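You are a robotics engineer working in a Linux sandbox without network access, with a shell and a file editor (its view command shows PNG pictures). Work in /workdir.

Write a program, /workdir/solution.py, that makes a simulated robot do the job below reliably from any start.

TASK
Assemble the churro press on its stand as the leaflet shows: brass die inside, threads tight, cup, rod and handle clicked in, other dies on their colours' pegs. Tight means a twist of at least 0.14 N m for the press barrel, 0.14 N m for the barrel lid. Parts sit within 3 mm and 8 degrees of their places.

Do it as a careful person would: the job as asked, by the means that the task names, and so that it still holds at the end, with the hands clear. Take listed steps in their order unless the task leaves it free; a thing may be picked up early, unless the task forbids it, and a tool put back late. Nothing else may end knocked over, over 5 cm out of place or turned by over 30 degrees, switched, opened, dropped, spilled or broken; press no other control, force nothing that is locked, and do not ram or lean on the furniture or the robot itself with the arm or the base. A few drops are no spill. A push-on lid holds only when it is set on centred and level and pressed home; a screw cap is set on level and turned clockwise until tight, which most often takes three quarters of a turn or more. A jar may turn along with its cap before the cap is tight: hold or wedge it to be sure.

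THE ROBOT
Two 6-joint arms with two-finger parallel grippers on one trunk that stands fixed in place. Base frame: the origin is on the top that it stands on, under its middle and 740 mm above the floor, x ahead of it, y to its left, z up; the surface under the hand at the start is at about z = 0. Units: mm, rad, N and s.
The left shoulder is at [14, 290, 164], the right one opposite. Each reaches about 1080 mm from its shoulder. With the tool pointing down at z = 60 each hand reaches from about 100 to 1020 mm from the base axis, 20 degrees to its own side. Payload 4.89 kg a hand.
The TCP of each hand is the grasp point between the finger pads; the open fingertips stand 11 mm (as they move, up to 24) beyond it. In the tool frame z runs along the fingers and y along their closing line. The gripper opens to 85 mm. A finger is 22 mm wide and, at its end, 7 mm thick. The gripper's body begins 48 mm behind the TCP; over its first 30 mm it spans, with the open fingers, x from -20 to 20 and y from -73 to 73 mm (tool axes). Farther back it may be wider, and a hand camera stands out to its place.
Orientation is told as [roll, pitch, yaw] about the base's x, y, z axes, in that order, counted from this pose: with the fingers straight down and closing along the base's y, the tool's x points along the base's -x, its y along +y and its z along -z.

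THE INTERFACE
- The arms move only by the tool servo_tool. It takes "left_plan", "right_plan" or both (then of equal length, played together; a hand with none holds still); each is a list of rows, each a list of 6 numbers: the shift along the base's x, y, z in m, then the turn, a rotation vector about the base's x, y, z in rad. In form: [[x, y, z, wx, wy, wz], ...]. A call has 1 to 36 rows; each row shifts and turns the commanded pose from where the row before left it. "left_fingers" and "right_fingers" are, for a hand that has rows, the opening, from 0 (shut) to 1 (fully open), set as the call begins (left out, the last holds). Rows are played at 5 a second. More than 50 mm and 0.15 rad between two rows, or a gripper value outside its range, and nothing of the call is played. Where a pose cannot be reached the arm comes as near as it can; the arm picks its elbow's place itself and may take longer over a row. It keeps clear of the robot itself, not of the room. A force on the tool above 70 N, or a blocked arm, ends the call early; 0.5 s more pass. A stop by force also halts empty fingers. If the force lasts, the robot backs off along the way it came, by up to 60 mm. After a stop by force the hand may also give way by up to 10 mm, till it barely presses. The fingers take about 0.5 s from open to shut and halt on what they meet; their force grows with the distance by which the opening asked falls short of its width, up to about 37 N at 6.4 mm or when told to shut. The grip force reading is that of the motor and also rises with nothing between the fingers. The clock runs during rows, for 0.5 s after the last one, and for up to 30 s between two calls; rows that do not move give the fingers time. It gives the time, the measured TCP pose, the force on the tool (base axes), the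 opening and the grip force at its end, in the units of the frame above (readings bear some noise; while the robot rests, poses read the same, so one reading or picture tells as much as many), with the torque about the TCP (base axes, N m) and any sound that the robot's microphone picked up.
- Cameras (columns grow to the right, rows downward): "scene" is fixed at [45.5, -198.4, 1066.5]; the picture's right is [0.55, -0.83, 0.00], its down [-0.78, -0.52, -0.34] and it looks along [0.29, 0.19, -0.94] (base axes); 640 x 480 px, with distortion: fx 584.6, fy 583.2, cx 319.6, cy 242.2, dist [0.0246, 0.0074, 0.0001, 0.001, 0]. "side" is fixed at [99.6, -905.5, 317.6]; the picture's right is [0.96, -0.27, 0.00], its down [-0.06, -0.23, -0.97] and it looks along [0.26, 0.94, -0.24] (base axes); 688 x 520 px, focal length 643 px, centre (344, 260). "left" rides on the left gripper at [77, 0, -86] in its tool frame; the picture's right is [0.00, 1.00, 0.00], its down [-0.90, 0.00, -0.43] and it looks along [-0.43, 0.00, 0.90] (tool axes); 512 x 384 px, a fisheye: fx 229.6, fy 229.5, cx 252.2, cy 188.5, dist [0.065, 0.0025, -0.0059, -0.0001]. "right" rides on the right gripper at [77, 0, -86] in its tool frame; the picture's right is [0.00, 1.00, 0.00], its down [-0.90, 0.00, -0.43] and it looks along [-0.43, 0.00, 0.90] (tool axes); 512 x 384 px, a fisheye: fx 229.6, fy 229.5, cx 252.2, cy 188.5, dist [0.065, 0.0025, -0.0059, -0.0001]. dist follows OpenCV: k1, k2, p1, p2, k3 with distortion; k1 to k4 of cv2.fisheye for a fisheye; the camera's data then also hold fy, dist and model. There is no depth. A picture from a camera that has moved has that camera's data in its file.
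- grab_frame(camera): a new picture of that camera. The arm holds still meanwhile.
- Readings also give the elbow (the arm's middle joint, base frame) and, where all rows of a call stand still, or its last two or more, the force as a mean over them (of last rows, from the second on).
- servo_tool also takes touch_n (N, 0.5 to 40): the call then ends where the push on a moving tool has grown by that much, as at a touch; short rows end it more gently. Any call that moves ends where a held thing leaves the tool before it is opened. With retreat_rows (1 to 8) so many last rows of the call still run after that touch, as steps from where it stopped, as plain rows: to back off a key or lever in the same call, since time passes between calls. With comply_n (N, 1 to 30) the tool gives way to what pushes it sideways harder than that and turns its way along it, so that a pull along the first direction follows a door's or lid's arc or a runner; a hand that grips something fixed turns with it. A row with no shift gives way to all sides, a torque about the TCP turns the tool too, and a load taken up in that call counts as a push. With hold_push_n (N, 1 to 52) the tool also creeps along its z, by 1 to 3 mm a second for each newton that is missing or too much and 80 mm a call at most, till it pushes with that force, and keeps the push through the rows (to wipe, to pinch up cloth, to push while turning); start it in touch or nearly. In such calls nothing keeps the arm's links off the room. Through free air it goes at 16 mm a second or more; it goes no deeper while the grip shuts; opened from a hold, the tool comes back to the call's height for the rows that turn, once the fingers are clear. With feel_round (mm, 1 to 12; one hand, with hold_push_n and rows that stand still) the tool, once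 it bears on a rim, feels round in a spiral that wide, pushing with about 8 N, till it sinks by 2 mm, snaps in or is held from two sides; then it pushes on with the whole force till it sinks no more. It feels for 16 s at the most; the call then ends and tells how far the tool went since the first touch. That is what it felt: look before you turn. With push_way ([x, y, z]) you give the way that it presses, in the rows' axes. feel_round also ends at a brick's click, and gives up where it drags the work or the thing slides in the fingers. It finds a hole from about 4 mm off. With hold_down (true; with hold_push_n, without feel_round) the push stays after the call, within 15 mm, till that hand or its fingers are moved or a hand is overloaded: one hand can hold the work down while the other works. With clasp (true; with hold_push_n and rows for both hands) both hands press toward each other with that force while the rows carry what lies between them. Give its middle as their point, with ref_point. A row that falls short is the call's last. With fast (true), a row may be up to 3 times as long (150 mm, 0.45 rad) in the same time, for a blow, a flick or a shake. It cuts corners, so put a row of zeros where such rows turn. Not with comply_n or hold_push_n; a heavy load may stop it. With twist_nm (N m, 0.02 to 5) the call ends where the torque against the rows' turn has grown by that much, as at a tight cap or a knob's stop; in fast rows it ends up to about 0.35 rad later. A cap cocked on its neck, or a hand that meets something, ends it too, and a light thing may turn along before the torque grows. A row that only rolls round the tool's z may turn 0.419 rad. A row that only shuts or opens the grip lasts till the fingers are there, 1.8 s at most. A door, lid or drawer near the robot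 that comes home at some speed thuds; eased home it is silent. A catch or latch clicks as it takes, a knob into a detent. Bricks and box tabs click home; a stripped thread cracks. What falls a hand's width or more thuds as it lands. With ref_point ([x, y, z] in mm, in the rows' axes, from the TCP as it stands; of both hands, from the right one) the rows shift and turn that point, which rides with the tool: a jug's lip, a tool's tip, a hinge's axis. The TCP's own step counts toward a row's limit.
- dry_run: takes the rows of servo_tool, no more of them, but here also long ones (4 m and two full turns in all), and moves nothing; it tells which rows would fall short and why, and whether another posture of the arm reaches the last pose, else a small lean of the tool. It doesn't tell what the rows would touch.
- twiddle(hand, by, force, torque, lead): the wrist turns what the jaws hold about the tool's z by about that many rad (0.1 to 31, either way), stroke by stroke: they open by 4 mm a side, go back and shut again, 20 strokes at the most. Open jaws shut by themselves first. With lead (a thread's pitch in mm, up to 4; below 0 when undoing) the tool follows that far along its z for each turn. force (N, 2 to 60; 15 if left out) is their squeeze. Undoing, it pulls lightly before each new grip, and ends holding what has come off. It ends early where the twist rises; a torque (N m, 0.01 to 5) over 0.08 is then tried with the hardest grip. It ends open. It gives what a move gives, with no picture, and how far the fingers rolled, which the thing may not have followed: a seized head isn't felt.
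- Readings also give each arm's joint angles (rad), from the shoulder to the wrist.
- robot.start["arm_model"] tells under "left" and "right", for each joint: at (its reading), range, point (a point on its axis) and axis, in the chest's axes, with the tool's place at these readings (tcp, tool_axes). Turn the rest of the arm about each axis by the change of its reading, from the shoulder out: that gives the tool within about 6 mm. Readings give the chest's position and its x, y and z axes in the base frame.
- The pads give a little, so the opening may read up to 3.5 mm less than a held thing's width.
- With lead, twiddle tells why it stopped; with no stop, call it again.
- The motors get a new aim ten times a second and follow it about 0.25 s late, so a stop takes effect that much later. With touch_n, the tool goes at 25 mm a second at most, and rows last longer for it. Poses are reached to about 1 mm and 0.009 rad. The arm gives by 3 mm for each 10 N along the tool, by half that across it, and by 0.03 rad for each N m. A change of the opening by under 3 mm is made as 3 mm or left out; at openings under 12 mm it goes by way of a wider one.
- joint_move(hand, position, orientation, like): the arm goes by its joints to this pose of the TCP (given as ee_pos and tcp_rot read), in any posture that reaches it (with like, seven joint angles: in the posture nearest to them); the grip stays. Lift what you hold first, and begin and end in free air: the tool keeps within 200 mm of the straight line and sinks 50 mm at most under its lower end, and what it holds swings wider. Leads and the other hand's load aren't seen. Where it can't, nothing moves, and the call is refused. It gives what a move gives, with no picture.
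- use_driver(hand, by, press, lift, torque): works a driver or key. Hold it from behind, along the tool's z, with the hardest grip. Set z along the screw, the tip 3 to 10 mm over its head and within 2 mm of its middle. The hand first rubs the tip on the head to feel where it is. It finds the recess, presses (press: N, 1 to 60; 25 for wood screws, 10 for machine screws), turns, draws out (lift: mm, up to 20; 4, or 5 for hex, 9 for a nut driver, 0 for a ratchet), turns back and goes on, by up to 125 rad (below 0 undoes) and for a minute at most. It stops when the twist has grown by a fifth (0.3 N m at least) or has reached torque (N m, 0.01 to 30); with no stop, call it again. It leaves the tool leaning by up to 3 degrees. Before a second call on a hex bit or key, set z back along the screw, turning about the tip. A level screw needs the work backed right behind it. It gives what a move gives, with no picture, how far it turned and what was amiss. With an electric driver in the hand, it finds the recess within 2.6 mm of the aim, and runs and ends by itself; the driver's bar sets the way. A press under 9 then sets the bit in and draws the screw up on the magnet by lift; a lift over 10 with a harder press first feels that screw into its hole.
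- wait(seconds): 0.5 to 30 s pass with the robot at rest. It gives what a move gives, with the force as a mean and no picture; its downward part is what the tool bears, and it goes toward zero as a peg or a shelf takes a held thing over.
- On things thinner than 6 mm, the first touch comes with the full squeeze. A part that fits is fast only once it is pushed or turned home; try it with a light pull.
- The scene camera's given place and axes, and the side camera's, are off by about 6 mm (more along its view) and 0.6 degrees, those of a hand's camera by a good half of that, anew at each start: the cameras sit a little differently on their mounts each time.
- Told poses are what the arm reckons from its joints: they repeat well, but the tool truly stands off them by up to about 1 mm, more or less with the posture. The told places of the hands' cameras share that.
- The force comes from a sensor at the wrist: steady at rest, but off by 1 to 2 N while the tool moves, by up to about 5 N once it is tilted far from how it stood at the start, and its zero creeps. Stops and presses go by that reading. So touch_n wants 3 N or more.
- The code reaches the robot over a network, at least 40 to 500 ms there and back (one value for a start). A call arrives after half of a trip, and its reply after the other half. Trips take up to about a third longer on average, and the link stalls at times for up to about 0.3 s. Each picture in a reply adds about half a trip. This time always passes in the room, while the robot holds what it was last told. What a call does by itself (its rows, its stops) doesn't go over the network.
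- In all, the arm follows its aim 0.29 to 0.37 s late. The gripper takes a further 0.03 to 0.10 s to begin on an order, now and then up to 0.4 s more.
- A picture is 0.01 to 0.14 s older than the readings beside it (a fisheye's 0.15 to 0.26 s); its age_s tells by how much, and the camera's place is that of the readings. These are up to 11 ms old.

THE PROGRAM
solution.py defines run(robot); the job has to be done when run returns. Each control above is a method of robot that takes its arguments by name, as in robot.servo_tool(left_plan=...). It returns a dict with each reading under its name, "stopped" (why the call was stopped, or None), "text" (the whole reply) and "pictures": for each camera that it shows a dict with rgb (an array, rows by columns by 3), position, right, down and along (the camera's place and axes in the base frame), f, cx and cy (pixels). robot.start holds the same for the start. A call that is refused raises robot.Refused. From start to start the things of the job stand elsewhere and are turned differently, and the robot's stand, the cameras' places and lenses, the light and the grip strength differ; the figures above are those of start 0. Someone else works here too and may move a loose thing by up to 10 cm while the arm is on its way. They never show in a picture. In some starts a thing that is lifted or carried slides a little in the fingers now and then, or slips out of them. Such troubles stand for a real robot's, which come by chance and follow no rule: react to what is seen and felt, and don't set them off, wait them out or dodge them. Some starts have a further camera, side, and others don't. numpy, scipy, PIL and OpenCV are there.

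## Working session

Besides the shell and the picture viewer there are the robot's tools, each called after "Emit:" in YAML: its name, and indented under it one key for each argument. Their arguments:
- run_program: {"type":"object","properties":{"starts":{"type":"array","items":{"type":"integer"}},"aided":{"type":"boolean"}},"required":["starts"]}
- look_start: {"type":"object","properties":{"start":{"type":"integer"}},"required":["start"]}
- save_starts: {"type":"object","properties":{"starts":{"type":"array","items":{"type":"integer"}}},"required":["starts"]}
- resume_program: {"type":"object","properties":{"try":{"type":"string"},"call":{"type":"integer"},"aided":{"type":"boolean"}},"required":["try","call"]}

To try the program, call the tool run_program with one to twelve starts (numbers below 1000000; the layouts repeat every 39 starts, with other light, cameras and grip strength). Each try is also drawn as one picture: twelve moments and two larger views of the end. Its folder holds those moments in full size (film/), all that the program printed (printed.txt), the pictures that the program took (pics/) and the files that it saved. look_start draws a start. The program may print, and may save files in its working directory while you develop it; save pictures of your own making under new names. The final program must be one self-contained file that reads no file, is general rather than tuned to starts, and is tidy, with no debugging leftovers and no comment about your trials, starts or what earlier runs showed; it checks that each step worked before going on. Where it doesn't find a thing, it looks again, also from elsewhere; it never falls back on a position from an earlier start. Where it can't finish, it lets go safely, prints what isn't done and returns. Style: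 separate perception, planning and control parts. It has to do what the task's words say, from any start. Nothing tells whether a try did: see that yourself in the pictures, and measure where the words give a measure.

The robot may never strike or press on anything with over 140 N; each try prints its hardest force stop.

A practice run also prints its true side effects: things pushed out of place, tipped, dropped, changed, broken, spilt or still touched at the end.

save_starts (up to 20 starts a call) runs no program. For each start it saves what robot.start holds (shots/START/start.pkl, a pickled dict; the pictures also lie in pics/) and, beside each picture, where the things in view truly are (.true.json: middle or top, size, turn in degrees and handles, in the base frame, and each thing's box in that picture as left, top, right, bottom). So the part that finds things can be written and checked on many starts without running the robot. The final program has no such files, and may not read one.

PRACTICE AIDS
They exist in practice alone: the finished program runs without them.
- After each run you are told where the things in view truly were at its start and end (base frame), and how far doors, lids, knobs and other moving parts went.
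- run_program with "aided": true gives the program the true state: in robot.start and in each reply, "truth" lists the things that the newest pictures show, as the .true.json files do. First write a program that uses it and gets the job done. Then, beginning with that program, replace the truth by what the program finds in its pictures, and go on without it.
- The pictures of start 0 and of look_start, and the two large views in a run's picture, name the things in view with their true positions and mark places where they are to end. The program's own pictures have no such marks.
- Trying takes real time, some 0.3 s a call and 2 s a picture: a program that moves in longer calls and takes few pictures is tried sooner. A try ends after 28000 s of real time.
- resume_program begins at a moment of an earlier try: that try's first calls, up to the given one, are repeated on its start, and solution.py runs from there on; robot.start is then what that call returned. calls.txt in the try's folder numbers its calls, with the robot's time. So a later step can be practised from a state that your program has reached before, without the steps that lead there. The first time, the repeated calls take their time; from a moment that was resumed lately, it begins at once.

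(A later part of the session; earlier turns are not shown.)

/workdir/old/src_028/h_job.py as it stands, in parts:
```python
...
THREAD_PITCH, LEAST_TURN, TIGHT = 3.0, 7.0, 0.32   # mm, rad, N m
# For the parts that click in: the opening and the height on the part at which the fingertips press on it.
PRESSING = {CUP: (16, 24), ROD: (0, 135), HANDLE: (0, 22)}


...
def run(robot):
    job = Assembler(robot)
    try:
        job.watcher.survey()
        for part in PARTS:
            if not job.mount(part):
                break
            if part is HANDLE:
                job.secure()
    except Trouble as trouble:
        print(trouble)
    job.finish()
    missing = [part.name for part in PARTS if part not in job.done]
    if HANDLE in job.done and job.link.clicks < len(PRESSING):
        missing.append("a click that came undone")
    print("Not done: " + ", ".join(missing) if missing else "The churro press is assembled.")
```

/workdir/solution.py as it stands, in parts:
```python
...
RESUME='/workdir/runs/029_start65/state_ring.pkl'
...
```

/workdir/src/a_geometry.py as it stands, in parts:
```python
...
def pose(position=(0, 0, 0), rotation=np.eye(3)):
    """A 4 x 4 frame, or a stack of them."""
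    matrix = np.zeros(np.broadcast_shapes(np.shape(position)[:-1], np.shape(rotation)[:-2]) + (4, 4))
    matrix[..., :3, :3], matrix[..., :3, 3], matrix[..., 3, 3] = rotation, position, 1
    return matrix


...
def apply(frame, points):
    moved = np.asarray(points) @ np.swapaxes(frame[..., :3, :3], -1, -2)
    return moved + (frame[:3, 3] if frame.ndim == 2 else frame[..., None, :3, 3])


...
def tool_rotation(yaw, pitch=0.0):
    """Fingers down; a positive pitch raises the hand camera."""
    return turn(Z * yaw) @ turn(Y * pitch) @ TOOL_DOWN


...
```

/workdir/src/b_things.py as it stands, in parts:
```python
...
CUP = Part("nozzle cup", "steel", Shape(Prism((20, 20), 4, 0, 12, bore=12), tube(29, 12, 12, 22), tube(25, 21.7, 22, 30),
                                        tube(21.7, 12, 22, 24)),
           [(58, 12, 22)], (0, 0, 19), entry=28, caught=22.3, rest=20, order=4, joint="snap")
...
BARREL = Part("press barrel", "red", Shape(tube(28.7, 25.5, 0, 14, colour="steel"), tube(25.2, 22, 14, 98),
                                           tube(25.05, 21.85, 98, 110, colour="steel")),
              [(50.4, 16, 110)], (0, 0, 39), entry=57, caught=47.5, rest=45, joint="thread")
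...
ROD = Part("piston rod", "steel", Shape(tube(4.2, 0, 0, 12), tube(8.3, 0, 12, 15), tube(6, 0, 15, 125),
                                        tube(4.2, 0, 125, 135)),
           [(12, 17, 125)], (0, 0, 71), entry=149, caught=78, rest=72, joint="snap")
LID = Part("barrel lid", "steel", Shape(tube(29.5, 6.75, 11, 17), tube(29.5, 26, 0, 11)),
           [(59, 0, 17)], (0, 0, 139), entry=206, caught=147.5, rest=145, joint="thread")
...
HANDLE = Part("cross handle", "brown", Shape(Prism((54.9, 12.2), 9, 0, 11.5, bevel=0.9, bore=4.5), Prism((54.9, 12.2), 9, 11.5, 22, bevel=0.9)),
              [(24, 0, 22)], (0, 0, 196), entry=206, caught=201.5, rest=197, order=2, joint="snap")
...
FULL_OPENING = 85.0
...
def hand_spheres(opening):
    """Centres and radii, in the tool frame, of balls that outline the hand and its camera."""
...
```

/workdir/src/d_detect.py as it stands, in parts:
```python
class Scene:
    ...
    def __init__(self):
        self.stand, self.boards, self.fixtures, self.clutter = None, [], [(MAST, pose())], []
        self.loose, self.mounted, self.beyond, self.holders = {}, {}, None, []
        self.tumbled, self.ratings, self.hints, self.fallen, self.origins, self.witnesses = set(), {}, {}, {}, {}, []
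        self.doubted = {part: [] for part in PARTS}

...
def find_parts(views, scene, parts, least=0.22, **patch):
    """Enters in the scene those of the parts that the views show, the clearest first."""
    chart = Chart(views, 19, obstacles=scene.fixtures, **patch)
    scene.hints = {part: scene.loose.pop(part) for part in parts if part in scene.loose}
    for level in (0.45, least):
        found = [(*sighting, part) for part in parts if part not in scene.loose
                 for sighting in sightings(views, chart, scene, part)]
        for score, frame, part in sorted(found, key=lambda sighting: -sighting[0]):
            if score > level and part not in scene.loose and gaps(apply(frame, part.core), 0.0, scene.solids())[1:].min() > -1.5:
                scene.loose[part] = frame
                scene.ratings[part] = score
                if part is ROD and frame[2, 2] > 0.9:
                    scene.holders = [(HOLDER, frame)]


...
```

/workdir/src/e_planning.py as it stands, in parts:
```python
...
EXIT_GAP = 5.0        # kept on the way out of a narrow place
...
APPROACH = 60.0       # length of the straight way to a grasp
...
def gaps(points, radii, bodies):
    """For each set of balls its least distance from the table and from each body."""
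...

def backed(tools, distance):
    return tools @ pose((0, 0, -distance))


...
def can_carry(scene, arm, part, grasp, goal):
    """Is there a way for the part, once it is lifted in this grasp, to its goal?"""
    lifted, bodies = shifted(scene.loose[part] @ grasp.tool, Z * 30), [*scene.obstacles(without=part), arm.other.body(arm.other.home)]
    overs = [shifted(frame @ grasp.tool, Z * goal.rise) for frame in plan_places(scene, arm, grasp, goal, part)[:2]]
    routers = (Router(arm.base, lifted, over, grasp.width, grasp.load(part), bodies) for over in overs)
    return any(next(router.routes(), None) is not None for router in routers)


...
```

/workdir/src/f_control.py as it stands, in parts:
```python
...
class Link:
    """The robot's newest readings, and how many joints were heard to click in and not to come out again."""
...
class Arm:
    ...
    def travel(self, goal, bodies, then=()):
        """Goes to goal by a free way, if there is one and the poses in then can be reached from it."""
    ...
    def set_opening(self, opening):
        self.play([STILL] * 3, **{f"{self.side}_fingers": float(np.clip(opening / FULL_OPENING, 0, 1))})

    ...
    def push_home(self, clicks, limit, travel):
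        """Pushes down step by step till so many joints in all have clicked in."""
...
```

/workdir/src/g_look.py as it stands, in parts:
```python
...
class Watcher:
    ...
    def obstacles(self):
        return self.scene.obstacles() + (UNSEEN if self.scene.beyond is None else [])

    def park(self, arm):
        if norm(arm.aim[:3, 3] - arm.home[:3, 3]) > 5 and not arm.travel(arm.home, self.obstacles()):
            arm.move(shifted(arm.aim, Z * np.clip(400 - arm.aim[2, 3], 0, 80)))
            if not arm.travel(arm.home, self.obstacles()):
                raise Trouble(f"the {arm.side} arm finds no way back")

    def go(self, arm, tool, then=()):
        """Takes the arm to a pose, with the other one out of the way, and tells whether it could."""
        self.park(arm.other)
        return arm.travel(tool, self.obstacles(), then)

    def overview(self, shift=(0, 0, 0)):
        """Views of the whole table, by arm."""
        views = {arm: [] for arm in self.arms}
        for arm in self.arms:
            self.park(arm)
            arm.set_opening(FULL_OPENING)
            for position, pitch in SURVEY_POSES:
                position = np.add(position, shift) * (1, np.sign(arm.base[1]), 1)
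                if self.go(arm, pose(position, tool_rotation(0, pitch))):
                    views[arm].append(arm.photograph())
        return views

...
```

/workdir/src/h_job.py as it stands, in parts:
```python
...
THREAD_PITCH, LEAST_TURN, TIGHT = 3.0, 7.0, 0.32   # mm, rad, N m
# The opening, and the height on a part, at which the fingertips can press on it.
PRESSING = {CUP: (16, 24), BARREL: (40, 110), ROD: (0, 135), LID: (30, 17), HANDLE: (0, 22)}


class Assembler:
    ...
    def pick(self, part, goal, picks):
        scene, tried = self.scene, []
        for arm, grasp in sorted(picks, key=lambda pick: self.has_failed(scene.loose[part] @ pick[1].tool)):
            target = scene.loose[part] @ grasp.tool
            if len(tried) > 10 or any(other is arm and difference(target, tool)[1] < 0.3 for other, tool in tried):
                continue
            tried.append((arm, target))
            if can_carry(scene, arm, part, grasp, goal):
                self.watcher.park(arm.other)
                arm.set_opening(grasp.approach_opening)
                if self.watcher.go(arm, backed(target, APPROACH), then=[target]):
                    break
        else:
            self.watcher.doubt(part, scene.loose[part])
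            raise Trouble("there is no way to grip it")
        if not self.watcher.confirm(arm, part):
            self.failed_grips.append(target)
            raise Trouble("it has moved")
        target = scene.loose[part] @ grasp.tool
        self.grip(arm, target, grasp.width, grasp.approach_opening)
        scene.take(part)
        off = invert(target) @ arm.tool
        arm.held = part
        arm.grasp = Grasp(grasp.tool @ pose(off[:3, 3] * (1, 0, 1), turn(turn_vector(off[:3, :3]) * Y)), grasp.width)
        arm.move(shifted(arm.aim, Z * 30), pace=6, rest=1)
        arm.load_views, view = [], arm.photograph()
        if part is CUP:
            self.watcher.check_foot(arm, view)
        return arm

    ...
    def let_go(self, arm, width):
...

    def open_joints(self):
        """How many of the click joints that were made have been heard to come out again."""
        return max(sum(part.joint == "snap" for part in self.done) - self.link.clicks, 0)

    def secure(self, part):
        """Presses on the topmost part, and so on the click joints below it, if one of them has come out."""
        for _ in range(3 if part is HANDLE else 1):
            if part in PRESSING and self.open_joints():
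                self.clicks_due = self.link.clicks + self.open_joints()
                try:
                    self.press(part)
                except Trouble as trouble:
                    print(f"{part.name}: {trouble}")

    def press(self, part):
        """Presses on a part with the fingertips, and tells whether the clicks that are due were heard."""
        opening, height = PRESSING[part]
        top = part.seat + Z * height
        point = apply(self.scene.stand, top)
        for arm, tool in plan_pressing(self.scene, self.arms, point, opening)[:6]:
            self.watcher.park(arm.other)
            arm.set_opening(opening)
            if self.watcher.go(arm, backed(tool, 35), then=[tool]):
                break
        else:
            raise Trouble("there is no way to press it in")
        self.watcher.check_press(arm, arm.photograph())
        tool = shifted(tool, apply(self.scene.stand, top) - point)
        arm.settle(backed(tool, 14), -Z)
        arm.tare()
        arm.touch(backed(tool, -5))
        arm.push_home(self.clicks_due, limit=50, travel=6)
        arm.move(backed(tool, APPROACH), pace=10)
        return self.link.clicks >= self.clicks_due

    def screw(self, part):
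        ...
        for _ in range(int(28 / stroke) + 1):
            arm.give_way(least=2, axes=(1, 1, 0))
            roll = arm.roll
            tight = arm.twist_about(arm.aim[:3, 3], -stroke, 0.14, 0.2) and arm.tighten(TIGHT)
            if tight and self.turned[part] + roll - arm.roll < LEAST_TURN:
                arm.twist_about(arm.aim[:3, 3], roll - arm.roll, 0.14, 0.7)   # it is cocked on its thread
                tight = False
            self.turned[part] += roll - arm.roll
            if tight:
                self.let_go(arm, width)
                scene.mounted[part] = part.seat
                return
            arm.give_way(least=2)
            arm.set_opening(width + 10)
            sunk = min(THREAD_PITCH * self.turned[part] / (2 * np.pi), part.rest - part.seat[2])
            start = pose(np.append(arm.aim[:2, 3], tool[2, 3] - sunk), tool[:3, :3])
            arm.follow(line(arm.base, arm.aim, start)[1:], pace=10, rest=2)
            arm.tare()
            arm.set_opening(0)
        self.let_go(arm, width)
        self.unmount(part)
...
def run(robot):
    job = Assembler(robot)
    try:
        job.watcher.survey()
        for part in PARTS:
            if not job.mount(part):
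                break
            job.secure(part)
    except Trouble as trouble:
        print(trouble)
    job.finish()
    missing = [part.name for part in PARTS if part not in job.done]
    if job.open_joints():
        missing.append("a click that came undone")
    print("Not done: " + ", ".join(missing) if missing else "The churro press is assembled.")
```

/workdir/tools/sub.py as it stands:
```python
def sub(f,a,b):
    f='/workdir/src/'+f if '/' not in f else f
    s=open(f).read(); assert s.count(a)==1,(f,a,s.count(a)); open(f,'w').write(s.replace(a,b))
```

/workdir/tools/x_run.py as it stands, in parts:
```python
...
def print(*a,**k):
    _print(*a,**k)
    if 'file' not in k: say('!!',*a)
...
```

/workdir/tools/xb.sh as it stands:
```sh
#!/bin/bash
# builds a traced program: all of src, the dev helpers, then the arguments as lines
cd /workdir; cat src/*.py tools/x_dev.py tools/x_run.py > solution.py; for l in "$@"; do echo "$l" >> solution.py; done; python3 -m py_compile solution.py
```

Emit:
resume_program:
  try: "029_start64"
  call: 227
  aided: true

```text
start 64: the program crashed; ended at 477 s after 0 calls; force stops 0; side effects: none; picture: runs/032_start64/film.png
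truly, at the start (base frame, mm): marble stand middle [241.0, -105.0, 19.0], turned 33.0 degrees; red churro die middle [141.0, 183.0, 7.0], turned 46.0 degrees; green churro die middle [305.0, 197.0, 15.0], turned 56.0 degrees; blue churro die middle [282.0, 363.0, 15.0], turned -147.0 degrees; black churro die middle [325.0, 295.0, 15.0], turned -90.0 degrees; brass churro die middle [419.0, 180.0, 15.0], turned 82.0 degrees; piston middle [297.0, -458.0, 21.0], turned -69.0 degrees; buffer ring middle [360.0, -367.0, 16.0], turned -110.0 degrees; nozzle cup middle [425.0, 305.0, 23.0], turned -90.0 degrees; press barrel middle [462.0, -351.0, 34.0], turned -99.0 degrees; piston rod middle [425.0, -438.0, 76.0], turned -90.0 degrees; barrel lid middle [430.0, -247.0, 17.0], turned 63.0 degrees; cross handle middle [230.0, -362.0, 19.0], turned -90.0 degrees; churro press leaflet middle [601.0, -31.0, 133.0], turned -86.0 degrees; churro press board middle [325.0, 285.0, 4.0], turned -90.0 degrees
truly, at the end (base frame, mm): marble stand middle [242.0, -105.0, 19.0], turned 33.0 degrees; red churro die middle [141.0, 183.0, 7.0], turned 46.0 degrees; green churro die middle [305.0, 197.0, 15.0], turned 56.0 degrees; blue churro die middle [282.0, 363.0, 15.0], turned -147.0 degrees; black churro die middle [325.0, 295.0, 15.0], turned -90.0 degrees; brass churro die middle [242.0, -105.0, 51.0], turned 39.0 degrees; piston middle [297.0, -458.0, 21.0], turned -69.0 degrees; buffer ring middle [360.0, -366.0, 16.0], turned -110.0 degrees; nozzle cup middle [242.0, -105.0, 35.0], turned -149.0 degrees; press barrel middle [242.0, -105.0, 95.0], turned 116.0 degrees; piston rod middle [425.0, -438.0, 76.0], turned -90.0 degrees; barrel lid middle [430.0, -247.0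, 17.0], turned 63.0 degrees; cross handle middle [230.0, -362.0, 19.0], turned -90.0 degrees; yellow t-shirt middle [608.0, 385.0, 36.0], its own corners (two of the hem, then the upper outer ends) [[529.0, 380.0, 5.0], [601.0, 389.0, 5.0], [657.0, 286.0, 5.0], [553.0, 461.0, 5.0]], the middle of its top edge [692.0, 363.0, 9.0], 20% lying open; churro press board middle [330.0, -362.0, 10.0], turned -90.0 degrees; washing basin middle [605.0, 375.0, 30.0], turned -90.0 degrees
Traceback (most recent call last):
  File "solution.py", line 2349, in run
    job=Assembler(robot); job.watcher.survey(); job.link.clicks-=1; J['part']=BARREL; job.secure(BARREL); print(job.open_joints()); job.finish()
  File "solution.py", line 2313, in init
    def init(self,robot): _init(self,robot); J['job']=self; take_truth(robot.start.get('truth'))
                          ~~~~~^^^^^^^^^^^^
  File "solution.py", line 1865, in __init__
    self.arms = [Arm(self.link, "left"), Arm(self.link, "right")]
                 ~~~^^^^^^^^^^^^^^^^^^^
  File "solution.py", line 1489, in __init__
    self.mount = invert(self.tool) @ told_pose(link.readings["pictures"][side])
                                               ~~~~~~~~~~~~~~~~~~~~~~~~~^^^^^^
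KeyError: 'left'
```

```bash
cd /workdir; cat runs/032_start64/trace.txt; tools/xb.sh "RESUME='/workdir/runs/029_start65/state_ring.pkl'" "def run(robot):
    job=Assembler(robot); job.watcher.survey(); job.link.clicks-=1; J['part']=LID; job.secure(LID); print(job.open_joints()); job.finish()"
```

```text
(no output)
```

Emit:
resume_program:
  try: "029_start65"
  call: 372
  aided: true

```text
start 65: the program crashed; ended at 791 s after 0 calls; force stops 0; side effects: none; picture: runs/033_start65/film.png
truly, at the start (base frame, mm): marble stand middle [343.0, -72.0, 19.0], turned -97.0 degrees; red churro die middle [293.0, 190.0, 15.0], turned -173.0 degrees; green churro die middle [359.0, 153.0, 15.0], turned 127.0 degrees; blue churro die middle [330.0, 319.0, 15.0], turned 176.0 degrees; black churro die middle [297.0, 255.0, 15.0], turned -150.0 degrees; brass churro die middle [466.0, 156.0, 15.0], turned -86.0 degrees; piston middle [372.0, -538.0, 18.0], turned -122.0 degrees; buffer ring middle [493.0, -435.0, 16.0], turned 43.0 degrees; nozzle cup middle [479.0, 257.0, 23.0], turned -90.0 degrees; press barrel middle [522.0, -551.0, 27.0], turned -80.0 degrees; piston rod middle [448.0, -481.0, 76.0], turned -88.0 degrees; barrel lid middle [349.0, -397.0, 17.0], turned 27.0 degrees; cross handle middle [223.0, -299.0, 19.0], turned -11.0 degrees; churro press leaflet middle [635.0, -121.0, 133.0], turned -90.0 degrees; churro press board middle [350.0, -410.0, 10.0], turned -88.0 degrees; churro press board middle [380.0, 236.0, 4.0], turned -90.0 degrees
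truly, at the end (base frame, mm): marble stand middle [343.0, -72.0, 19.0], turned -97.0 degrees; red churro die middle [293.0, 190.0, 15.0], turned -173.0 degrees; green churro die middle [359.0, 153.0, 15.0], turned 127.0 degrees; blue churro die middle [330.0, 319.0, 15.0], turned 176.0 degrees; black churro die middle [297.0, 255.0, 15.0], turned -150.0 degrees; brass churro die middle [344.0, -73.0, 50.0], turned -128.0 degrees; piston middle [343.0, -73.0, 70.0], turned -45.0 degrees; buffer ring middle [493.0, -435.0, 16.0], turned 43.0 degrees; nozzle cup middle [343.0, -72.0, 34.0], turned -99.0 degrees; press barrel middle [343.0, -72.0, 94.0], turned -148.0 degrees; piston rod middle [343.0, -73.0, 139.0], turned -23.0 degrees; barrel lid middle [343.0, -72.0, 148.0], turned 79.0 degrees; cross handle middle [223.0, -299.0, 19.0], turned -11.0 degrees; churro press leaflet middle [635.0, -121.0, 133.0], turned -90.0 degrees; churro press board middle [380.0, 236.0, 4.0], turned -90.0 degrees; yellow t-shirt middle [673.0, 318.0, 36.0], its own corners (two of the hem, then the upper outer ends) [[594.0, 312.0, 5.0], [666.0, 322.0, 5.0], [723.0, 220.0, 5.0], [617.0, 394.0, 5.0]], the middle of its top edge [757.0, 297.0, 9.0], 20% lying open
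Traceback (most recent call last):
  File "solution.py", line 2349, in run
    job=Assembler(robot); job.watcher.survey(); job.link.clicks-=1; J['part']=LID; job.secure(LID); print(job.open_joints()); job.finish()
  File "solution.py", line 2313, in init
    def init(self,robot): _init(self,robot); J['job']=self; take_truth(robot.start.get('truth'))
                          ~~~~~^^^^^^^^^^^^
  File "solution.py", line 1865, in __init__
    self.arms = [Arm(self.link, "left"), Arm(self.link, "right")]
                 ~~~^^^^^^^^^^^^^^^^^^^
  File "solution.py", line 1489, in __init__
    self.mount = invert(self.tool) @ told_pose(link.readings["pictures"][side])
                                               ~~~~~~~~~~~~~~~~~~~~~~~~~^^^^^^
KeyError: 'left'
```

```bash
cd /workdir; cat runs/033_start65/trace.txt
```

```text
(no output)
```

```bash
cd /workdir; cat >> tools/x_run.py <<'EOF'
_linit=Link.__init__
def linit(self,robot):
    _linit(self,robot)
    if RESUME: self.readings['pictures']={s:dict(position=[0,0,0],right=X,down=Y,along=Z) for s in('left','right')}
Link.__init__=linit
EOF
tools/xb.sh "RESUME='/workdir/runs/029_start64/state_piston.pkl'" "def run(robot):
    job=Assembler(robot); job.watcher.survey(); job.link.clicks-=1; J['part']=BARREL; job.secure(BARREL); print(job.open_joints()); job.finish()"
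```

```text
(no output)
```

Emit:
resume_program:
  try: "029_start64"
  call: 227
  aided: true

```text
start 64: the program ran to its end; ended at 525 s after 29 calls; force stops 0; side effects: none; picture: runs/034_start64/film.png
truly, at the start (base frame, mm): marble stand middle [241.0, -105.0, 19.0], turned 33.0 degrees; red churro die middle [141.0, 183.0, 7.0], turned 46.0 degrees; green churro die middle [305.0, 197.0, 15.0], turned 56.0 degrees; blue churro die middle [282.0, 363.0, 15.0], turned -147.0 degrees; black churro die middle [325.0, 295.0, 15.0], turned -90.0 degrees; brass churro die middle [419.0, 180.0, 15.0], turned 82.0 degrees; piston middle [297.0, -458.0, 21.0], turned -69.0 degrees; buffer ring middle [360.0, -367.0, 16.0], turned -110.0 degrees; nozzle cup middle [425.0, 305.0, 23.0], turned -90.0 degrees; press barrel middle [462.0, -351.0, 34.0], turned -99.0 degrees; piston rod middle [425.0, -438.0, 76.0], turned -90.0 degrees; barrel lid middle [430.0, -247.0, 17.0], turned 63.0 degrees; cross handle middle [230.0, -362.0, 19.0], turned -90.0 degrees; churro press leaflet middle [601.0, -31.0, 133.0], turned -86.0 degrees; churro press board middle [325.0, 285.0, 4.0], turned -90.0 degrees
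truly, at the end (base frame, mm): marble stand middle [242.0, -105.0, 19.0], turned 33.0 degrees; red churro die middle [141.0, 183.0, 7.0], turned 46.0 degrees; green churro die middle [305.0, 197.0, 15.0], turned 56.0 degrees; blue churro die middle [282.0, 363.0, 15.0], turned -147.0 degrees; black churro die middle [325.0, 295.0, 15.0], turned -90.0 degrees; brass churro die middle [243.0, -105.0, 51.0], turned 40.0 degrees; piston middle [297.0, -458.0, 21.0], turned -69.0 degrees; buffer ring middle [360.0, -366.0, 16.0], turned -110.0 degrees; nozzle cup middle [242.0, -105.0, 35.0], turned -148.0 degrees; press barrel middle [242.0, -105.0, 95.0], turned 117.0 degrees; piston rod middle [425.0, -438.0, 76.0], turned -90.0 degrees; barrel lid middle [430.0, -247.0, 17.0], turned 63.0 degrees; cross handle middle [230.0, -362.0, 19.0], turned -90.0 degrees; yellow t-shirt middle [608.0, 385.0, 36.0], its own corners (two of the hem, then the upper outer ends) [[529.0, 380.0, 5.0], [601.0, 389.0, 5.0], [657.0, 286.0, 5.0], [553.0, 461.0, 5.0]], the middle of its top edge [692.0, 363.0, 9.0], 20% lying open; churro press board middle [330.0, -362.0, 10.0], turned -90.0 degrees; washing basin middle [605.0, 375.0, 30.0], turned -90.0 degrees
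1
```

```bash
cd /workdir; cat runs/034_start64/trace.txt; tools/xb.sh "RESUME='/workdir/runs/029_start65/state_ring.pkl'" "def run(robot):
    job=Assembler(robot); job.watcher.survey(); job.link.clicks-=1; J['part']=LID; job.secure(LID); print(job.open_joints()); job.finish()"
```

```text
 231    481 check_press d[0.1 0.3] yaw -0.2 
 235    488 touch True right F[ 0.2 -0.3  0.7] tw 0.02 w 39.5 
 253    518 MOVED brass churro die [242.0, -105.0, 50.0] [236.0, -105.0, 55.0]
 253    518 MOVED nozzle cup [242.0, -105.0, 34.0] [239.0, -105.0, 39.0]
 253    518 push_home 0 right F[ 2.2 -0.5  3.9] tw -0.01 w 44.1 
 254    521 MOVED brass churro die [236.0, -105.0, 55.0] [243.0, -105.0, 51.0]
 254    521 MOVED nozzle cup [239.0, -105.0, 39.0] [242.0, -105.0, 35.0]
 254    521 press False press barrel true off [0. 0. 1.] tilt 0 
 254    521 !! 1
```

Emit:
resume_program:
  try: "029_start65"
  call: 372
  aided: true

```text
start 65: the program ran to its end; ended at 840 s after 30 calls; force stops 0; side effects: none; picture: runs/035_start65/film.png
truly, at the start (base frame, mm): marble stand middle [343.0, -72.0, 19.0], turned -97.0 degrees; red churro die middle [293.0, 190.0, 15.0], turned -173.0 degrees; green churro die middle [359.0, 153.0, 15.0], turned 127.0 degrees; blue churro die middle [330.0, 319.0, 15.0], turned 176.0 degrees; black churro die middle [297.0, 255.0, 15.0], turned -150.0 degrees; brass churro die middle [466.0, 156.0, 15.0], turned -86.0 degrees; piston middle [372.0, -538.0, 18.0], turned -122.0 degrees; buffer ring middle [493.0, -435.0, 16.0], turned 43.0 degrees; nozzle cup middle [479.0, 257.0, 23.0], turned -90.0 degrees; press barrel middle [522.0, -551.0, 27.0], turned -80.0 degrees; piston rod middle [448.0, -481.0, 76.0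], turned -88.0 degrees; barrel lid middle [349.0, -397.0, 17.0], turned 27.0 degrees; cross handle middle [223.0, -299.0, 19.0], turned -11.0 degrees; churro press leaflet middle [635.0, -121.0, 133.0], turned -90.0 degrees; churro press board middle [350.0, -410.0, 10.0], turned -88.0 degrees; churro press board middle [380.0, 236.0, 4.0], turned -90.0 degrees
truly, at the end (base frame, mm): marble stand middle [343.0, -72.0, 19.0], turned -97.0 degrees; red churro die middle [293.0, 190.0, 15.0], turned -173.0 degrees; green churro die middle [359.0, 153.0, 15.0], turned 127.0 degrees; blue churro die middle [330.0, 319.0, 15.0], turned 176.0 degrees; black churro die middle [297.0, 255.0, 15.0], turned -150.0 degrees; buffer ring middle [493.0, -435.0, 16.0], turned 43.0 degrees; nozzle cup middle [343.0, -72.0, 34.0], turned -99.0 degrees; press barrel middle [343.0, -72.0, 94.0], turned -148.0 degrees; piston rod middle [343.0, -73.0, 139.0], turned -23.0 degrees; barrel lid middle [343.0, -72.0, 148.0], turned 79.0 degrees; cross handle middle [223.0, -299.0, 19.0], turned -11.0 degrees; churro press board middle [350.0, -410.0, 10.0], turned -88.0 degrees; yellow t-shirt middle [673.0, 318.0, 36.0], its own corners (two of the hem, then the upper outer ends) [[594.0, 312.0, 5.0], [666.0, 322.0, 5.0], [723.0, 220.0, 5.0], [617.0, 394.0, 5.0]], the middle of its top edge [757.0, 297.0, 9.0], 20% lying open; churro press board middle [380.0, 236.0, 4.0], turned -90.0 degrees; washing basin middle [670.0, 308.0, 30.0], turned -89.0 degrees; churro press leaflet middle [635.0, -121.0, 133.0], turned -90.0 degrees
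barrel lid: the right arm was stopped: stopped in row 5 (right hand): the held thing left the tool; the commanded pose is now the measured one
1
```

```bash
cd /workdir; cat runs/035_start65/trace.txt
```

```text
 376    794 check_press d[0.  0.5] yaw 0.1 
 380    802 touch True right F[0.1 0.1 1. ] tw 0.01 w 30.0 
 398    832 push_home 1 right F[-3.1 -5.4 51.7] tw 0.06 w 28.0 
 399    834 !! barrel lid: the right arm was stopped: stopped in row 5 (right hand): the held thing left the tool; the commanded pose is now the measured one
 399    834 !! 1
```

```bash
cd /workdir; cat > /tmp/e3.py <<'EOF'
exec(open('/workdir/tools/sub.py').read())
sub('h_job.py','''# The opening, and the height on a part, at which the fingertips can press on it.
PRESSING = {CUP: (16, 24), BARREL: (40, 110), ROD: (0, 135), LID: (30, 17), HANDLE: (0, 22)}
''','''# For the parts that click in: the opening and the height on the part at which the fingertips press on it.
PRESSING = {CUP: (16, 24), ROD: (0, 135), HANDLE: (0, 22)}
''')
s=open('/workdir/src/h_job.py').read()
a=s.index('    def open_joints'); b=s.index('    def press(self')
s=s[:a]+'''    def open_joints(self):
        """How many of the click joints that were made have been heard to come out again."""
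        return max(len(self.done & PRESSING.keys()) - self.link.clicks, 0)

    def secure(self):
        """Presses on the top of the press, and so on all its click joints, if one of them has come out."""
        if LID in self.done and self.open_joints():
            self.clicks_due = self.link.clicks + self.open_joints()
            try:
                self.press(HANDLE if HANDLE in self.done else ROD)
            except Trouble as trouble:
                print(trouble)

'''+s[b:]
open('/workdir/src/h_job.py','w').write(s)
sub('h_job.py','job.secure(part)','job.secure()')
sub('h_job.py','''            if tight:
                self.let_go(arm, width)
''','''            if tight:
                if part is BARREL and self.open_joints():
                    arm.push_home(self.link.clicks + 1, limit=40, travel=5)
                self.let_go(arm, width)
''')
EOF
python3 /tmp/e3.py
tools/xb.sh "RESUME='/workdir/runs/029_start65/state_ring.pkl'" "def run(robot):
    job=Assembler(robot); job.watcher.survey(); job.link.clicks-=1; J['part']=LID; job.secure(); print(job.open_joints()); job.finish()"
```

```text
(no output)
```

Emit:
resume_program:
  try: "029_start65"
  call: 372
  aided: true

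```text
start 65: the program ran to its end; ended at 828 s after 22 calls; force stops 0; side effects: cp rod is still touched; picture: runs/036_start65/film.png
truly, at the start (base frame, mm): marble stand middle [343.0, -72.0, 19.0], turned -97.0 degrees; red churro die middle [293.0, 190.0, 15.0], turned -173.0 degrees; green churro die middle [359.0, 153.0, 15.0], turned 127.0 degrees; blue churro die middle [330.0, 319.0, 15.0], turned 176.0 degrees; black churro die middle [297.0, 255.0, 15.0], turned -150.0 degrees; brass churro die middle [466.0, 156.0, 15.0], turned -86.0 degrees; piston middle [372.0, -538.0, 18.0], turned -122.0 degrees; buffer ring middle [493.0, -435.0, 16.0], turned 43.0 degrees; nozzle cup middle [479.0, 257.0, 23.0], turned -90.0 degrees; press barrel middle [522.0, -551.0, 27.0], turned -80.0 degrees; piston rod middle [448.0, -481.0, 76.0], turned -88.0 degrees; barrel lid middle [349.0, -397.0, 17.0], turned 27.0 degrees; cross handle middle [223.0, -299.0, 19.0], turned -11.0 degrees; churro press leaflet middle [635.0, -121.0, 133.0], turned -90.0 degrees; churro press board middle [350.0, -410.0, 10.0], turned -88.0 degrees; churro press board middle [380.0, 236.0, 4.0], turned -90.0 degrees
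truly, at the end (base frame, mm): marble stand middle [343.0, -77.0, 19.0], turned -98.0 degrees; red churro die middle [293.0, 190.0, 15.0], turned -173.0 degrees; green churro die middle [359.0, 153.0, 15.0], turned 127.0 degrees; blue churro die middle [330.0, 319.0, 15.0], turned 176.0 degrees; black churro die middle [297.0, 255.0, 15.0], turned -150.0 degrees; buffer ring middle [493.0, -435.0, 16.0], turned 43.0 degrees; nozzle cup middle [432.0, -451.0, 70.0], turned -177.0 degrees; press barrel middle [433.0, -452.0, 130.0], turned 133.0 degrees; piston rod middle [439.0, -451.0, 237.0], turned -101.0 degrees; barrel lid middle [435.0, -453.0, 184.0], turned 1.0 degrees; cross handle middle [223.0, -299.0, 19.0], turned -11.0 degrees; churro press board middle [350.0, -410.0, 10.0], turned -88.0 degrees; yellow t-shirt middle [673.0, 318.0, 36.0], its own corners (two of the hem, then the upper outer ends) [[594.0, 312.0, 5.0], [666.0, 322.0, 5.0], [723.0, 220.0, 5.0], [617.0, 394.0, 5.0]], the middle of its top edge [757.0, 297.0, 9.0], 20% lying open; churro press board middle [380.0, 236.0, 4.0], turned -90.0 degrees; washing basin middle [670.0, 308.0, 30.0], turned -89.0 degrees; churro press leaflet middle [635.0, -121.0, 133.0], turned -90.0 degrees
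0
```

```bash
cd /workdir; cat runs/036_start65/trace.txt; tools/xb.sh "RESUME='/workdir/runs/029_start64/state_piston.pkl'" "def run(robot):
    job=Assembler(robot); job.watcher.survey(); job.link.clicks-=1; J['part']=BARREL; arm=job.arms[1]; arm.aim=arm.tool; arm.push_home(1,limit=40,travel=5); job.let_go(arm,50.4); print(job.open_joints()); job.finish()"
```

```text
 375    795 MOVED piston rod [343.0, -73.0, 139.0] [344.0, -73.0, 183.0]
 376    795 check_press d[0.8 0.4] yaw 0.0 
 377    797 MOVED piston rod [344.0, -73.0, 183.0] [344.0, -73.0, 165.0]
 378    799 MOVED piston rod [344.0, -73.0, 165.0] [343.0, -73.0, 161.0]
 380    803 MOVED piston rod [343.0, -73.0, 161.0] [344.0, -73.0, 142.0]
 391    821    heard snap
 391    821 push_home 2 right F[-2.7 -1.7 22.3] tw -0.03 w 8.5 
 392    824 MOVED piston rod [344.0, -72.0, 139.0] [343.0, -73.0, 201.0]
 392    824 press True piston rod true off [ 0.  -1.  62.5] tilt 0 
 392    824 !! 0
 394    828 MOVED marble stand [344.0, -73.0, 20.0] [343.0, -77.0, 19.0]
 394    828 MOVED nozzle cup [344.0, -72.0, 35.0] [432.0, -452.0, 70.0]
 394    828 MOVED press barrel [344.0, -72.0, 95.0] [433.0, -452.0, 130.0]
 394    828 MOVED piston rod [344.0, -73.0, 202.0] [439.0, -452.0, 237.0]
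 394    828    heard pop
```

Emit:
resume_program:
  try: "029_start64"
  call: 223
  aided: true

```text
start 64: the program ran to its end; ended at 497 s after 16 calls; force stops 0; side effects: none; picture: runs/037_start64/film.png
truly, at the start (base frame, mm): marble stand middle [241.0, -105.0, 19.0], turned 33.0 degrees; red churro die middle [141.0, 183.0, 7.0], turned 46.0 degrees; green churro die middle [305.0, 197.0, 15.0], turned 56.0 degrees; blue churro die middle [282.0, 363.0, 15.0], turned -147.0 degrees; black churro die middle [325.0, 295.0, 15.0], turned -90.0 degrees; brass churro die middle [419.0, 180.0, 15.0], turned 82.0 degrees; piston middle [297.0, -458.0, 21.0], turned -69.0 degrees; buffer ring middle [360.0, -367.0, 16.0], turned -110.0 degrees; nozzle cup middle [425.0, 305.0, 23.0], turned -90.0 degrees; press barrel middle [462.0, -351.0, 34.0], turned -99.0 degrees; piston rod middle [425.0, -438.0, 76.0], turned -90.0 degrees; barrel lid middle [430.0, -247.0, 17.0], turned 63.0 degrees; cross handle middle [230.0, -362.0, 19.0], turned -90.0 degrees; churro press leaflet middle [601.0, -31.0, 133.0], turned -86.0 degrees; churro press board middle [325.0, 285.0, 4.0], turned -90.0 degrees
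truly, at the end (base frame, mm): marble stand middle [242.0, -105.0, 19.0], turned 33.0 degrees; red churro die middle [141.0, 183.0, 7.0], turned 46.0 degrees; green churro die middle [305.0, 197.0, 15.0], turned 56.0 degrees; blue churro die middle [282.0, 363.0, 15.0], turned -147.0 degrees; black churro die middle [325.0, 295.0, 15.0], turned -90.0 degrees; brass churro die middle [242.0, -105.0, 50.0], turned 39.0 degrees; piston middle [297.0, -458.0, 21.0], turned -69.0 degrees; buffer ring middle [360.0, -366.0, 16.0], turned -110.0 degrees; nozzle cup middle [242.0, -105.0, 34.0], turned -149.0 degrees; press barrel middle [242.0, -105.0, 94.0], turned 116.0 degrees; piston rod middle [425.0, -438.0, 76.0], turned -90.0 degrees; barrel lid middle [430.0, -247.0, 17.0], turned 63.0 degrees; cross handle middle [230.0, -362.0, 19.0], turned -90.0 degrees; yellow t-shirt middle [608.0, 385.0, 36.0], its own corners (two of the hem, then the upper outer ends) [[529.0, 380.0, 5.0], [601.0, 389.0, 5.0], [657.0, 286.0, 5.0], [553.0, 461.0, 5.0]], the middle of its top edge [692.0, 363.0, 9.0], 20% lying open; churro press board middle [330.0, -362.0, 10.0], turned -90.0 degrees; washing basin middle [605.0, 375.0, 30.0], turned -90.0 degrees
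0
```

```bash
cd /workdir; cat runs/037_start64/trace.txt; cut -c1-200 runs/037_start64/rows.txt | head -30
```

```text
 235    483    heard snap
 235    483 push_home 1 right F[-1.6 -1.1 21.8] tw 0.10 w 50.4 
 241    493 !! 0
228 471.6 r 3  [241.8, -103.6, 144.4] [0.0, -0.005, 1.583] F [0.9, -0.3, 3.4] T [-0.04, 0.14, 0.56] w 50.4   
229 473.2 r 3  [241.8, -103.5, 144.3] [0.0, -0.005, 1.581] F [0.5, -0.8, 6.0] T [-0.04, 0.19, 0.52] w 50.4   
230 474.8 r 3  [241.9, -103.4, 144.3] [0.0, -0.005, 1.579] F [0.0, -1.1, 9.1] T [-0.08, 0.19, 0.49] w 50.4   
231 476.3 r 3  [242.1, -103.3, 144.1] [0.0, -0.005, 1.578] F [-0.8, -1.7, 13.8] T [-0.09, 0.23, 0.4] w 50.4   
232 477.9 r 3  [241.9, -103.4, 144.1] [-0.002, -0.007, 1.576] F [0.0, 0.1, 15.9] T [-0.09, 0.18, 0.36] w 50.4   
233 479.6 r 3  [242.3, -103.4, 144.0] [0.0, -0.009, 1.575] F [-1.0, -0.3, 18.9] T [-0.03, 0.28, 0.3] w 50.4   
234 481.2 r 3  [242.3, -103.4, 143.6] [-0.002, -0.009, 1.573] F [-0.3, -0.5, 20.4] T [-0.06, 0.25, 0.24] w 50.4   
235 482.8 r 3  [242.0, -103.5, 142.4] [-0.002, -0.009, 1.569] F [-1.6, -1.1, 21.8] T [-0.01, 0.3, 0.1] w 50.4  snap 
236 484.4 r 3  [241.8, -103.7, 142.4] [-0.003, -0.01, 1.569] F [3.5, 2.2, 2.7] T [0.13, 0.14, 0.11] w 50.4   
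237 486.0 r 3  [241.9, -103.5, 142.5] [-0.003, -0.009, 1.569] F [2.0, 0.4, 0.9] T [0.14, 0.11, 0.08] w 50.4   
238 487.8 r 3 {'right_fingers': 0.6988235294117647} [241.9, -103.5, 142.4] [-0.003, -0.009, 1.569] F [1.6, 0.2, 0.4] T [0.02, 0.21, 0.02] w 59.5   
239 489.1 r 2  [241.9, -103.5, 142.4] [-0.003, -0.009, 1.569] F [1.6, 0.1, 0.4] T [0.02, 0.22, 0.03] w 59.5   
240 491.0 r 4 {'touch_n': 8} [241.6, -104.3, 154.5] [-0.003, -0.009, 1.569] F [0.9, 0.8, 0.8] T [-0.07, 0.12, 0.01] w 59.5   
241 493.0 r 5  [241.8, -104.0, 202.3] [-0.003, -0.009, 1.569] F [1.2, 0.0, -0.4] T [0.04, 0.17, 0.01] w 59.5   
243 497.3 r 15  [450.1, -450.1, 319.3] [0.002, 0.302, -0.005] F [1.0, 0.6, 0.5] T [-0.03, 0.13, 0.02] w 59.5   
```

```bash
cd /workdir; cat > /tmp/e4.py <<'EOF'
exec(open('/workdir/tools/sub.py').read())
sub('g_look.py','''    def go(self, arm, tool, then=()):
        """Takes the arm to a pose, with the other one out of the way, and tells whether it could."""
        self.park(arm.other)
        return arm.travel(tool, self.obstacles(), then)
''','''    def go(self, arm, tool, opening=None, then=()):
        """Takes the arm to a pose, with the other one out of the way, and tells whether it could."""
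        self.park(arm.other)
        if opening is not None and abs(opening - arm.opening) > 3:
            if not fingers_free(self.scene, arm, opening):
                self.park(arm)
            arm.set_opening(opening)
        return arm.travel(tool, self.obstacles(), then)
''')
sub('g_look.py','''            self.park(arm)
            arm.set_opening(FULL_OPENING)
            for position''','''            self.park(arm)
            for position''')
sub('g_look.py','if self.go(arm, pose(position, tool_rotation(0, pitch))):','if self.go(arm, pose(position, tool_rotation(0, pitch)), FULL_OPENING):')
sub('g_look.py','''                    self.park(arm.other)
                    if arm.opening < FULL_OPENING - 3:
                        arm.set_opening(FULL_OPENING)
                    if self.go(arm, tool):
''','''                    if self.go(arm, tool, FULL_OPENING):
''')
sub('h_job.py','''            if can_carry(scene, arm, part, grasp, goal):
                self.watcher.park(arm.other)
                arm.set_opening(grasp.approach_opening)
                if self.watcher.go(arm, backed(target, APPROACH), then=[target]):
                    break
''','''            if can_carry(scene, arm, part, grasp, goal):
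                if self.watcher.go(arm, backed(target, APPROACH), grasp.approach_opening, then=[target]):
                    break
''')
sub('h_job.py','''            self.watcher.park(arm.other)
            arm.set_opening(opening)
            if self.watcher.go(arm, backed(tool, 35), then=[tool]):
''','''            if self.watcher.go(arm, backed(tool, 35), opening, then=[tool]):
''')
sub('h_job.py','''            self.watcher.park(arm.other)
            arm.set_opening(width + 14)
            if self.watcher.go(arm, backed(tool, APPROACH), then=[tool]):
''','''            if self.watcher.go(arm, backed(tool, APPROACH), width + 14, then=[tool]):
''')
sub('e_planning.py','''def backed(tools, distance):
''','''def fingers_free(scene, arm, opening):
    """Can the fingers go to this opening where they are, without meeting anything?"""
    sweep = (hand_spheres(between) for between in np.linspace(arm.opening, opening, 8))
    return all(gaps(apply(arm.aim, centres), radii, scene.obstacles()).min() > EXIT_GAP for centres, radii in sweep)


def backed(tools, distance):
''')
EOF
python3 /tmp/e4.py; sed -i 's/    sweep = (hand_spheres(between)/    hands = (hand_spheres(between)/; s/for centres, radii in sweep)/for centres, radii in hands)/' src/e_planning.py
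echo "after(G,'fingers_free',lambda r,sc,a,o: None if r else f'False {a.side} {a.opening:.0f}->{o:.0f}')" >> tools/x_run.py
tools/xb.sh "RESUME='/workdir/runs/029_start65/state_ring.pkl'" "def run(robot):
    job=Assembler(robot); job.watcher.survey(); job.link.clicks-=1; J['part']=LID; job.secure(); print(job.open_joints()); job.finish()"
```

```text
(no output)
```

Emit:
resume_program:
  try: "029_start65"
  call: 372
  aided: true

```text
start 65: the program ran to its end; ended at 830 s after 21 calls; force stops 0; side effects: none; picture: runs/038_start65/film.png
truly, at the start (base frame, mm): marble stand middle [343.0, -72.0, 19.0], turned -97.0 degrees; red churro die middle [293.0, 190.0, 15.0], turned -173.0 degrees; green churro die middle [359.0, 153.0, 15.0], turned 127.0 degrees; blue churro die middle [330.0, 319.0, 15.0], turned 176.0 degrees; black churro die middle [297.0, 255.0, 15.0], turned -150.0 degrees; brass churro die middle [466.0, 156.0, 15.0], turned -86.0 degrees; piston middle [372.0, -538.0, 18.0], turned -122.0 degrees; buffer ring middle [493.0, -435.0, 16.0], turned 43.0 degrees; nozzle cup middle [479.0, 257.0, 23.0], turned -90.0 degrees; press barrel middle [522.0, -551.0, 27.0], turned -80.0 degrees; piston rod middle [448.0, -481.0, 76.0], turned -88.0 degrees; barrel lid middle [349.0, -397.0, 17.0], turned 27.0 degrees; cross handle middle [223.0, -299.0, 19.0], turned -11.0 degrees; churro press leaflet middle [635.0, -121.0, 133.0], turned -90.0 degrees; churro press board middle [350.0, -410.0, 10.0], turned -88.0 degrees; churro press board middle [380.0, 236.0, 4.0], turned -90.0 degrees
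truly, at the end (base frame, mm): marble stand middle [343.0, -72.0, 19.0], turned -97.0 degrees; red churro die middle [293.0, 190.0, 15.0], turned -173.0 degrees; green churro die middle [359.0, 153.0, 15.0], turned 127.0 degrees; blue churro die middle [330.0, 319.0, 15.0], turned 176.0 degrees; black churro die middle [297.0, 255.0, 15.0], turned -150.0 degrees; buffer ring middle [493.0, -435.0, 16.0], turned 43.0 degrees; nozzle cup middle [343.0, -72.0, 34.0], turned -99.0 degrees; press barrel middle [343.0, -72.0, 94.0], turned -148.0 degrees; piston rod middle [343.0, -73.0, 139.0], turned -23.0 degrees; barrel lid middle [343.0, -72.0, 148.0], turned 79.0 degrees; cross handle middle [223.0, -299.0, 19.0], turned -11.0 degrees; churro press board middle [350.0, -410.0, 10.0], turned -88.0 degrees; yellow t-shirt middle [673.0, 318.0, 36.0], its own corners (two of the hem, then the upper outer ends) [[594.0, 312.0, 5.0], [666.0, 322.0, 5.0], [723.0, 220.0, 5.0], [617.0, 394.0, 5.0]], the middle of its top edge [757.0, 297.0, 9.0], 20% lying open; churro press board middle [380.0, 236.0, 4.0], turned -90.0 degrees; washing basin middle [670.0, 308.0, 30.0], turned -89.0 degrees; churro press leaflet middle [635.0, -121.0, 133.0], turned -90.0 degrees
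0
```

```bash
cd /workdir; cat runs/038_start65/trace.txt; cut -c1-200 runs/038_start65/rows.txt | tail -22
```

```text
 372    790 fingers_free False right 68->0 
 378    802 check_press d[0.6 0.7] yaw 0.0 
 382    810 touch True right F[-0.5  0.2  0.5] tw -0.01 w 0.0 
 390    823    heard snap
 390    823 push_home 2 right F[-1.4 -0.2 21.6] tw 0.00 w 0.0 
 391    825 press True piston rod true off [ 0.  -1.   0.5] tilt 0 
 391    825 !! 0
374 794.8 r 14  [451.0, -449.9, 320.3] [-0.002, 0.304, -0.017] F [0.0, 0.0, -1.2] T [-0.01, 0.07, 0.01] w 68.0   
375 796.9 r 3 {'right_fingers': 0.0} [450.9, -449.7, 320.3] [-0.002, 0.304, -0.017] F [0.0, 0.1, -0.9] T [-0.03, 0.07, 0.02] w 0.0   
377 802.0 r 18  [345.1, -70.8, 265.6] [0.004, 0.005, 1.55] F [0.0, -0.3, -0.7] T [0.04, -0.01, 0.01] w 0.0   
379 804.4 r 3  [345.4, -70.7, 248.8] [0.004, 0.005, 1.55] F [-0.3, -0.3, -0.6] T [0.02, -0.06, 0.0] w 0.0   
380 805.8 r 2  [343.4, -70.8, 243.7] [-0.002, -0.002, 1.567] F [0.0, -0.1, -0.5] T [0.01, -0.01, 0.01] w 0.0   
381 807.2 r 2  [343.4, -70.9, 243.6] [-0.002, -0.002, 1.567] F [0.2, -0.2, -0.4] T [0.01, 0.03, 0.01] w 0.0   
382 809.7 r 9 {'touch_n': 4.0} [343.3, -71.2, 230.6] [-0.001, -0.002, 1.576] F [-0.3, 0.0, 0.1] T [-0.02, -0.03, 0.0] w 0.0 stopped in row 8 (right hand): the force on the tool changed by as much as w
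383 811.4 r 3  [343.3, -71.2, 230.6] [-0.001, -0.002, 1.576] F [-0.3, -0.1, 1.9] T [-0.02, 0.0, 0.0] w 0.0   
384 813.0 r 3  [343.5, -71.1, 230.6] [-0.001, -0.002, 1.576] F [-0.5, -0.2, 4.5] T [-0.02, 0.01, 0.0] w 0.0   
385 814.7 r 3  [343.3, -71.3, 230.6] [-0.003, -0.003, 1.576] F [-0.4, 0.0, 9.1] T [-0.03, 0.03, 0.0] w 0.0   
386 816.3 r 3  [343.7, -70.9, 230.6] [-0.003, -0.003, 1.576] F [-1.1, -0.8, 11.5] T [0.0, 0.05, 0.01] w 0.0   
387 817.9 r 3  [343.5, -71.1, 230.5] [-0.003, -0.003, 1.576] F [-1.0, -0.5, 13.8] T [-0.02, 0.04, 0.0] w 0.0   
388 819.5 r 3  [343.5, -71.1, 230.5] [-0.005, -0.003, 1.576] F [-1.1, -0.3, 16.2] T [-0.03, 0.04, 0.01] w 0.0   
389 821.1 r 3  [343.6, -71.1, 230.5] [-0.005, -0.005, 1.576] F [-1.2, -0.5, 18.5] T [-0.01, 0.06, 0.01] w 0.0   
390 822.8 r 3  [343.7, -71.0, 230.6] [-0.005, -0.005, 1.576] F [-1.2, -0.4, 21.2] T [-0.04, 0.09, 0.01] w 0.0  snap 
391 825.1 r 7  [342.5, -71.9, 290.4] [0.003, 0.003, 1.567] F [0.1, -0.4, -1.7] T [0.06, 0.01, 0.0] w 0.0   
393 829.6 r 15  [449.3, -450.9, 320.3] [0.002, 0.297, 0.0] F [0.0, 0.4, -0.8] T [-0.04, 0.06, 0.03] w 0.0   
```

```bash
cd /workdir; cat > /tmp/e5.py <<'EOF'
exec(open('/workdir/tools/sub.py').read())
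sub('d_detect.py','''        self.tumbled, self.ratings, self.hints, self.fallen, self.origins, self.witnesses = set(), {}, {}, {}, {}, []
''','''        self.tumbled, self.hints, self.fallen, self.origins, self.witnesses = set(), {}, {}, {}, []
''')
sub('d_detect.py','''                scene.ratings[part] = score
''','')
EOF
python3 /tmp/e5.py
cat > tools/xb.sh <<'EOF'
#!/bin/bash
# builds a traced program: all of src, the dev helpers, then the arguments as lines
cd /workdir; cat src/*.py | sed 's/^                scene.loose\[part\] = frame$/&; scene.ratings[part] = score/' > solution.py
echo 'Scene.ratings={}' >> solution.py; cat tools/x_dev.py tools/x_run.py >> solution.py; for l in "$@"; do echo "$l" >> solution.py; done; python3 -m py_compile solution.py
EOF
cat > tools/unused.py <<'EOF'
import ast,glob,re,collections
src=''.join(open(f).read() for f in sorted(glob.glob('/workdir/src/*.py')))
t=ast.parse(src); uses=collections.Counter(); defs=[]
for n in ast.walk(t):
    if isinstance(n,ast.Name) and isinstance(n.ctx,ast.Load): uses[n.id]+=1
    if isinstance(n,ast.Attribute):
        if isinstance(n.ctx,ast.Load): uses[n.attr]+=1
        else: defs.append(n.attr)
    if isinstance(n,(ast.FunctionDef,ast.ClassDef)): defs.append(n.name)
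    if isinstance(n,ast.Name) and isinstance(n.ctx,ast.Store): defs.append(n.id)
    if isinstance(n,ast.alias): defs.append(n.asname or n.name)
print('unused',sorted({d for d in defs if not uses[d]}))
for f in ast.walk(t):
    if isinstance(f,ast.FunctionDef):
        used={n.id for n in ast.walk(f) if isinstance(n,ast.Name) and isinstance(n.ctx,ast.Load)}
        for a in f.args.args:
            if a.arg not in used and a.arg not in('self','_'): print('arg',f.name,a.arg)
        for n in ast.walk(f):
            if isinstance(n,ast.Name) and isinstance(n.ctx,ast.Store) and n.id not in used and n.id!='_': print('local',f.name,n.id)
print('long lines',[(i+1,len(l)) for i,l in enumerate(src.split('\n')) if len(l)>130])
EOF
python3 tools/unused.py; tools/xb.sh; grep -n "ratings\[part\] = score" solution.py
```

```text
unused ['_', '__init__']
arg edges eye
arg edges spacing
long lines [(326, 144), (602, 133), (986, 137), (1332, 134), (2059, 131)]
977:                scene.loose[part] = frame; scene.ratings[part] = score
```

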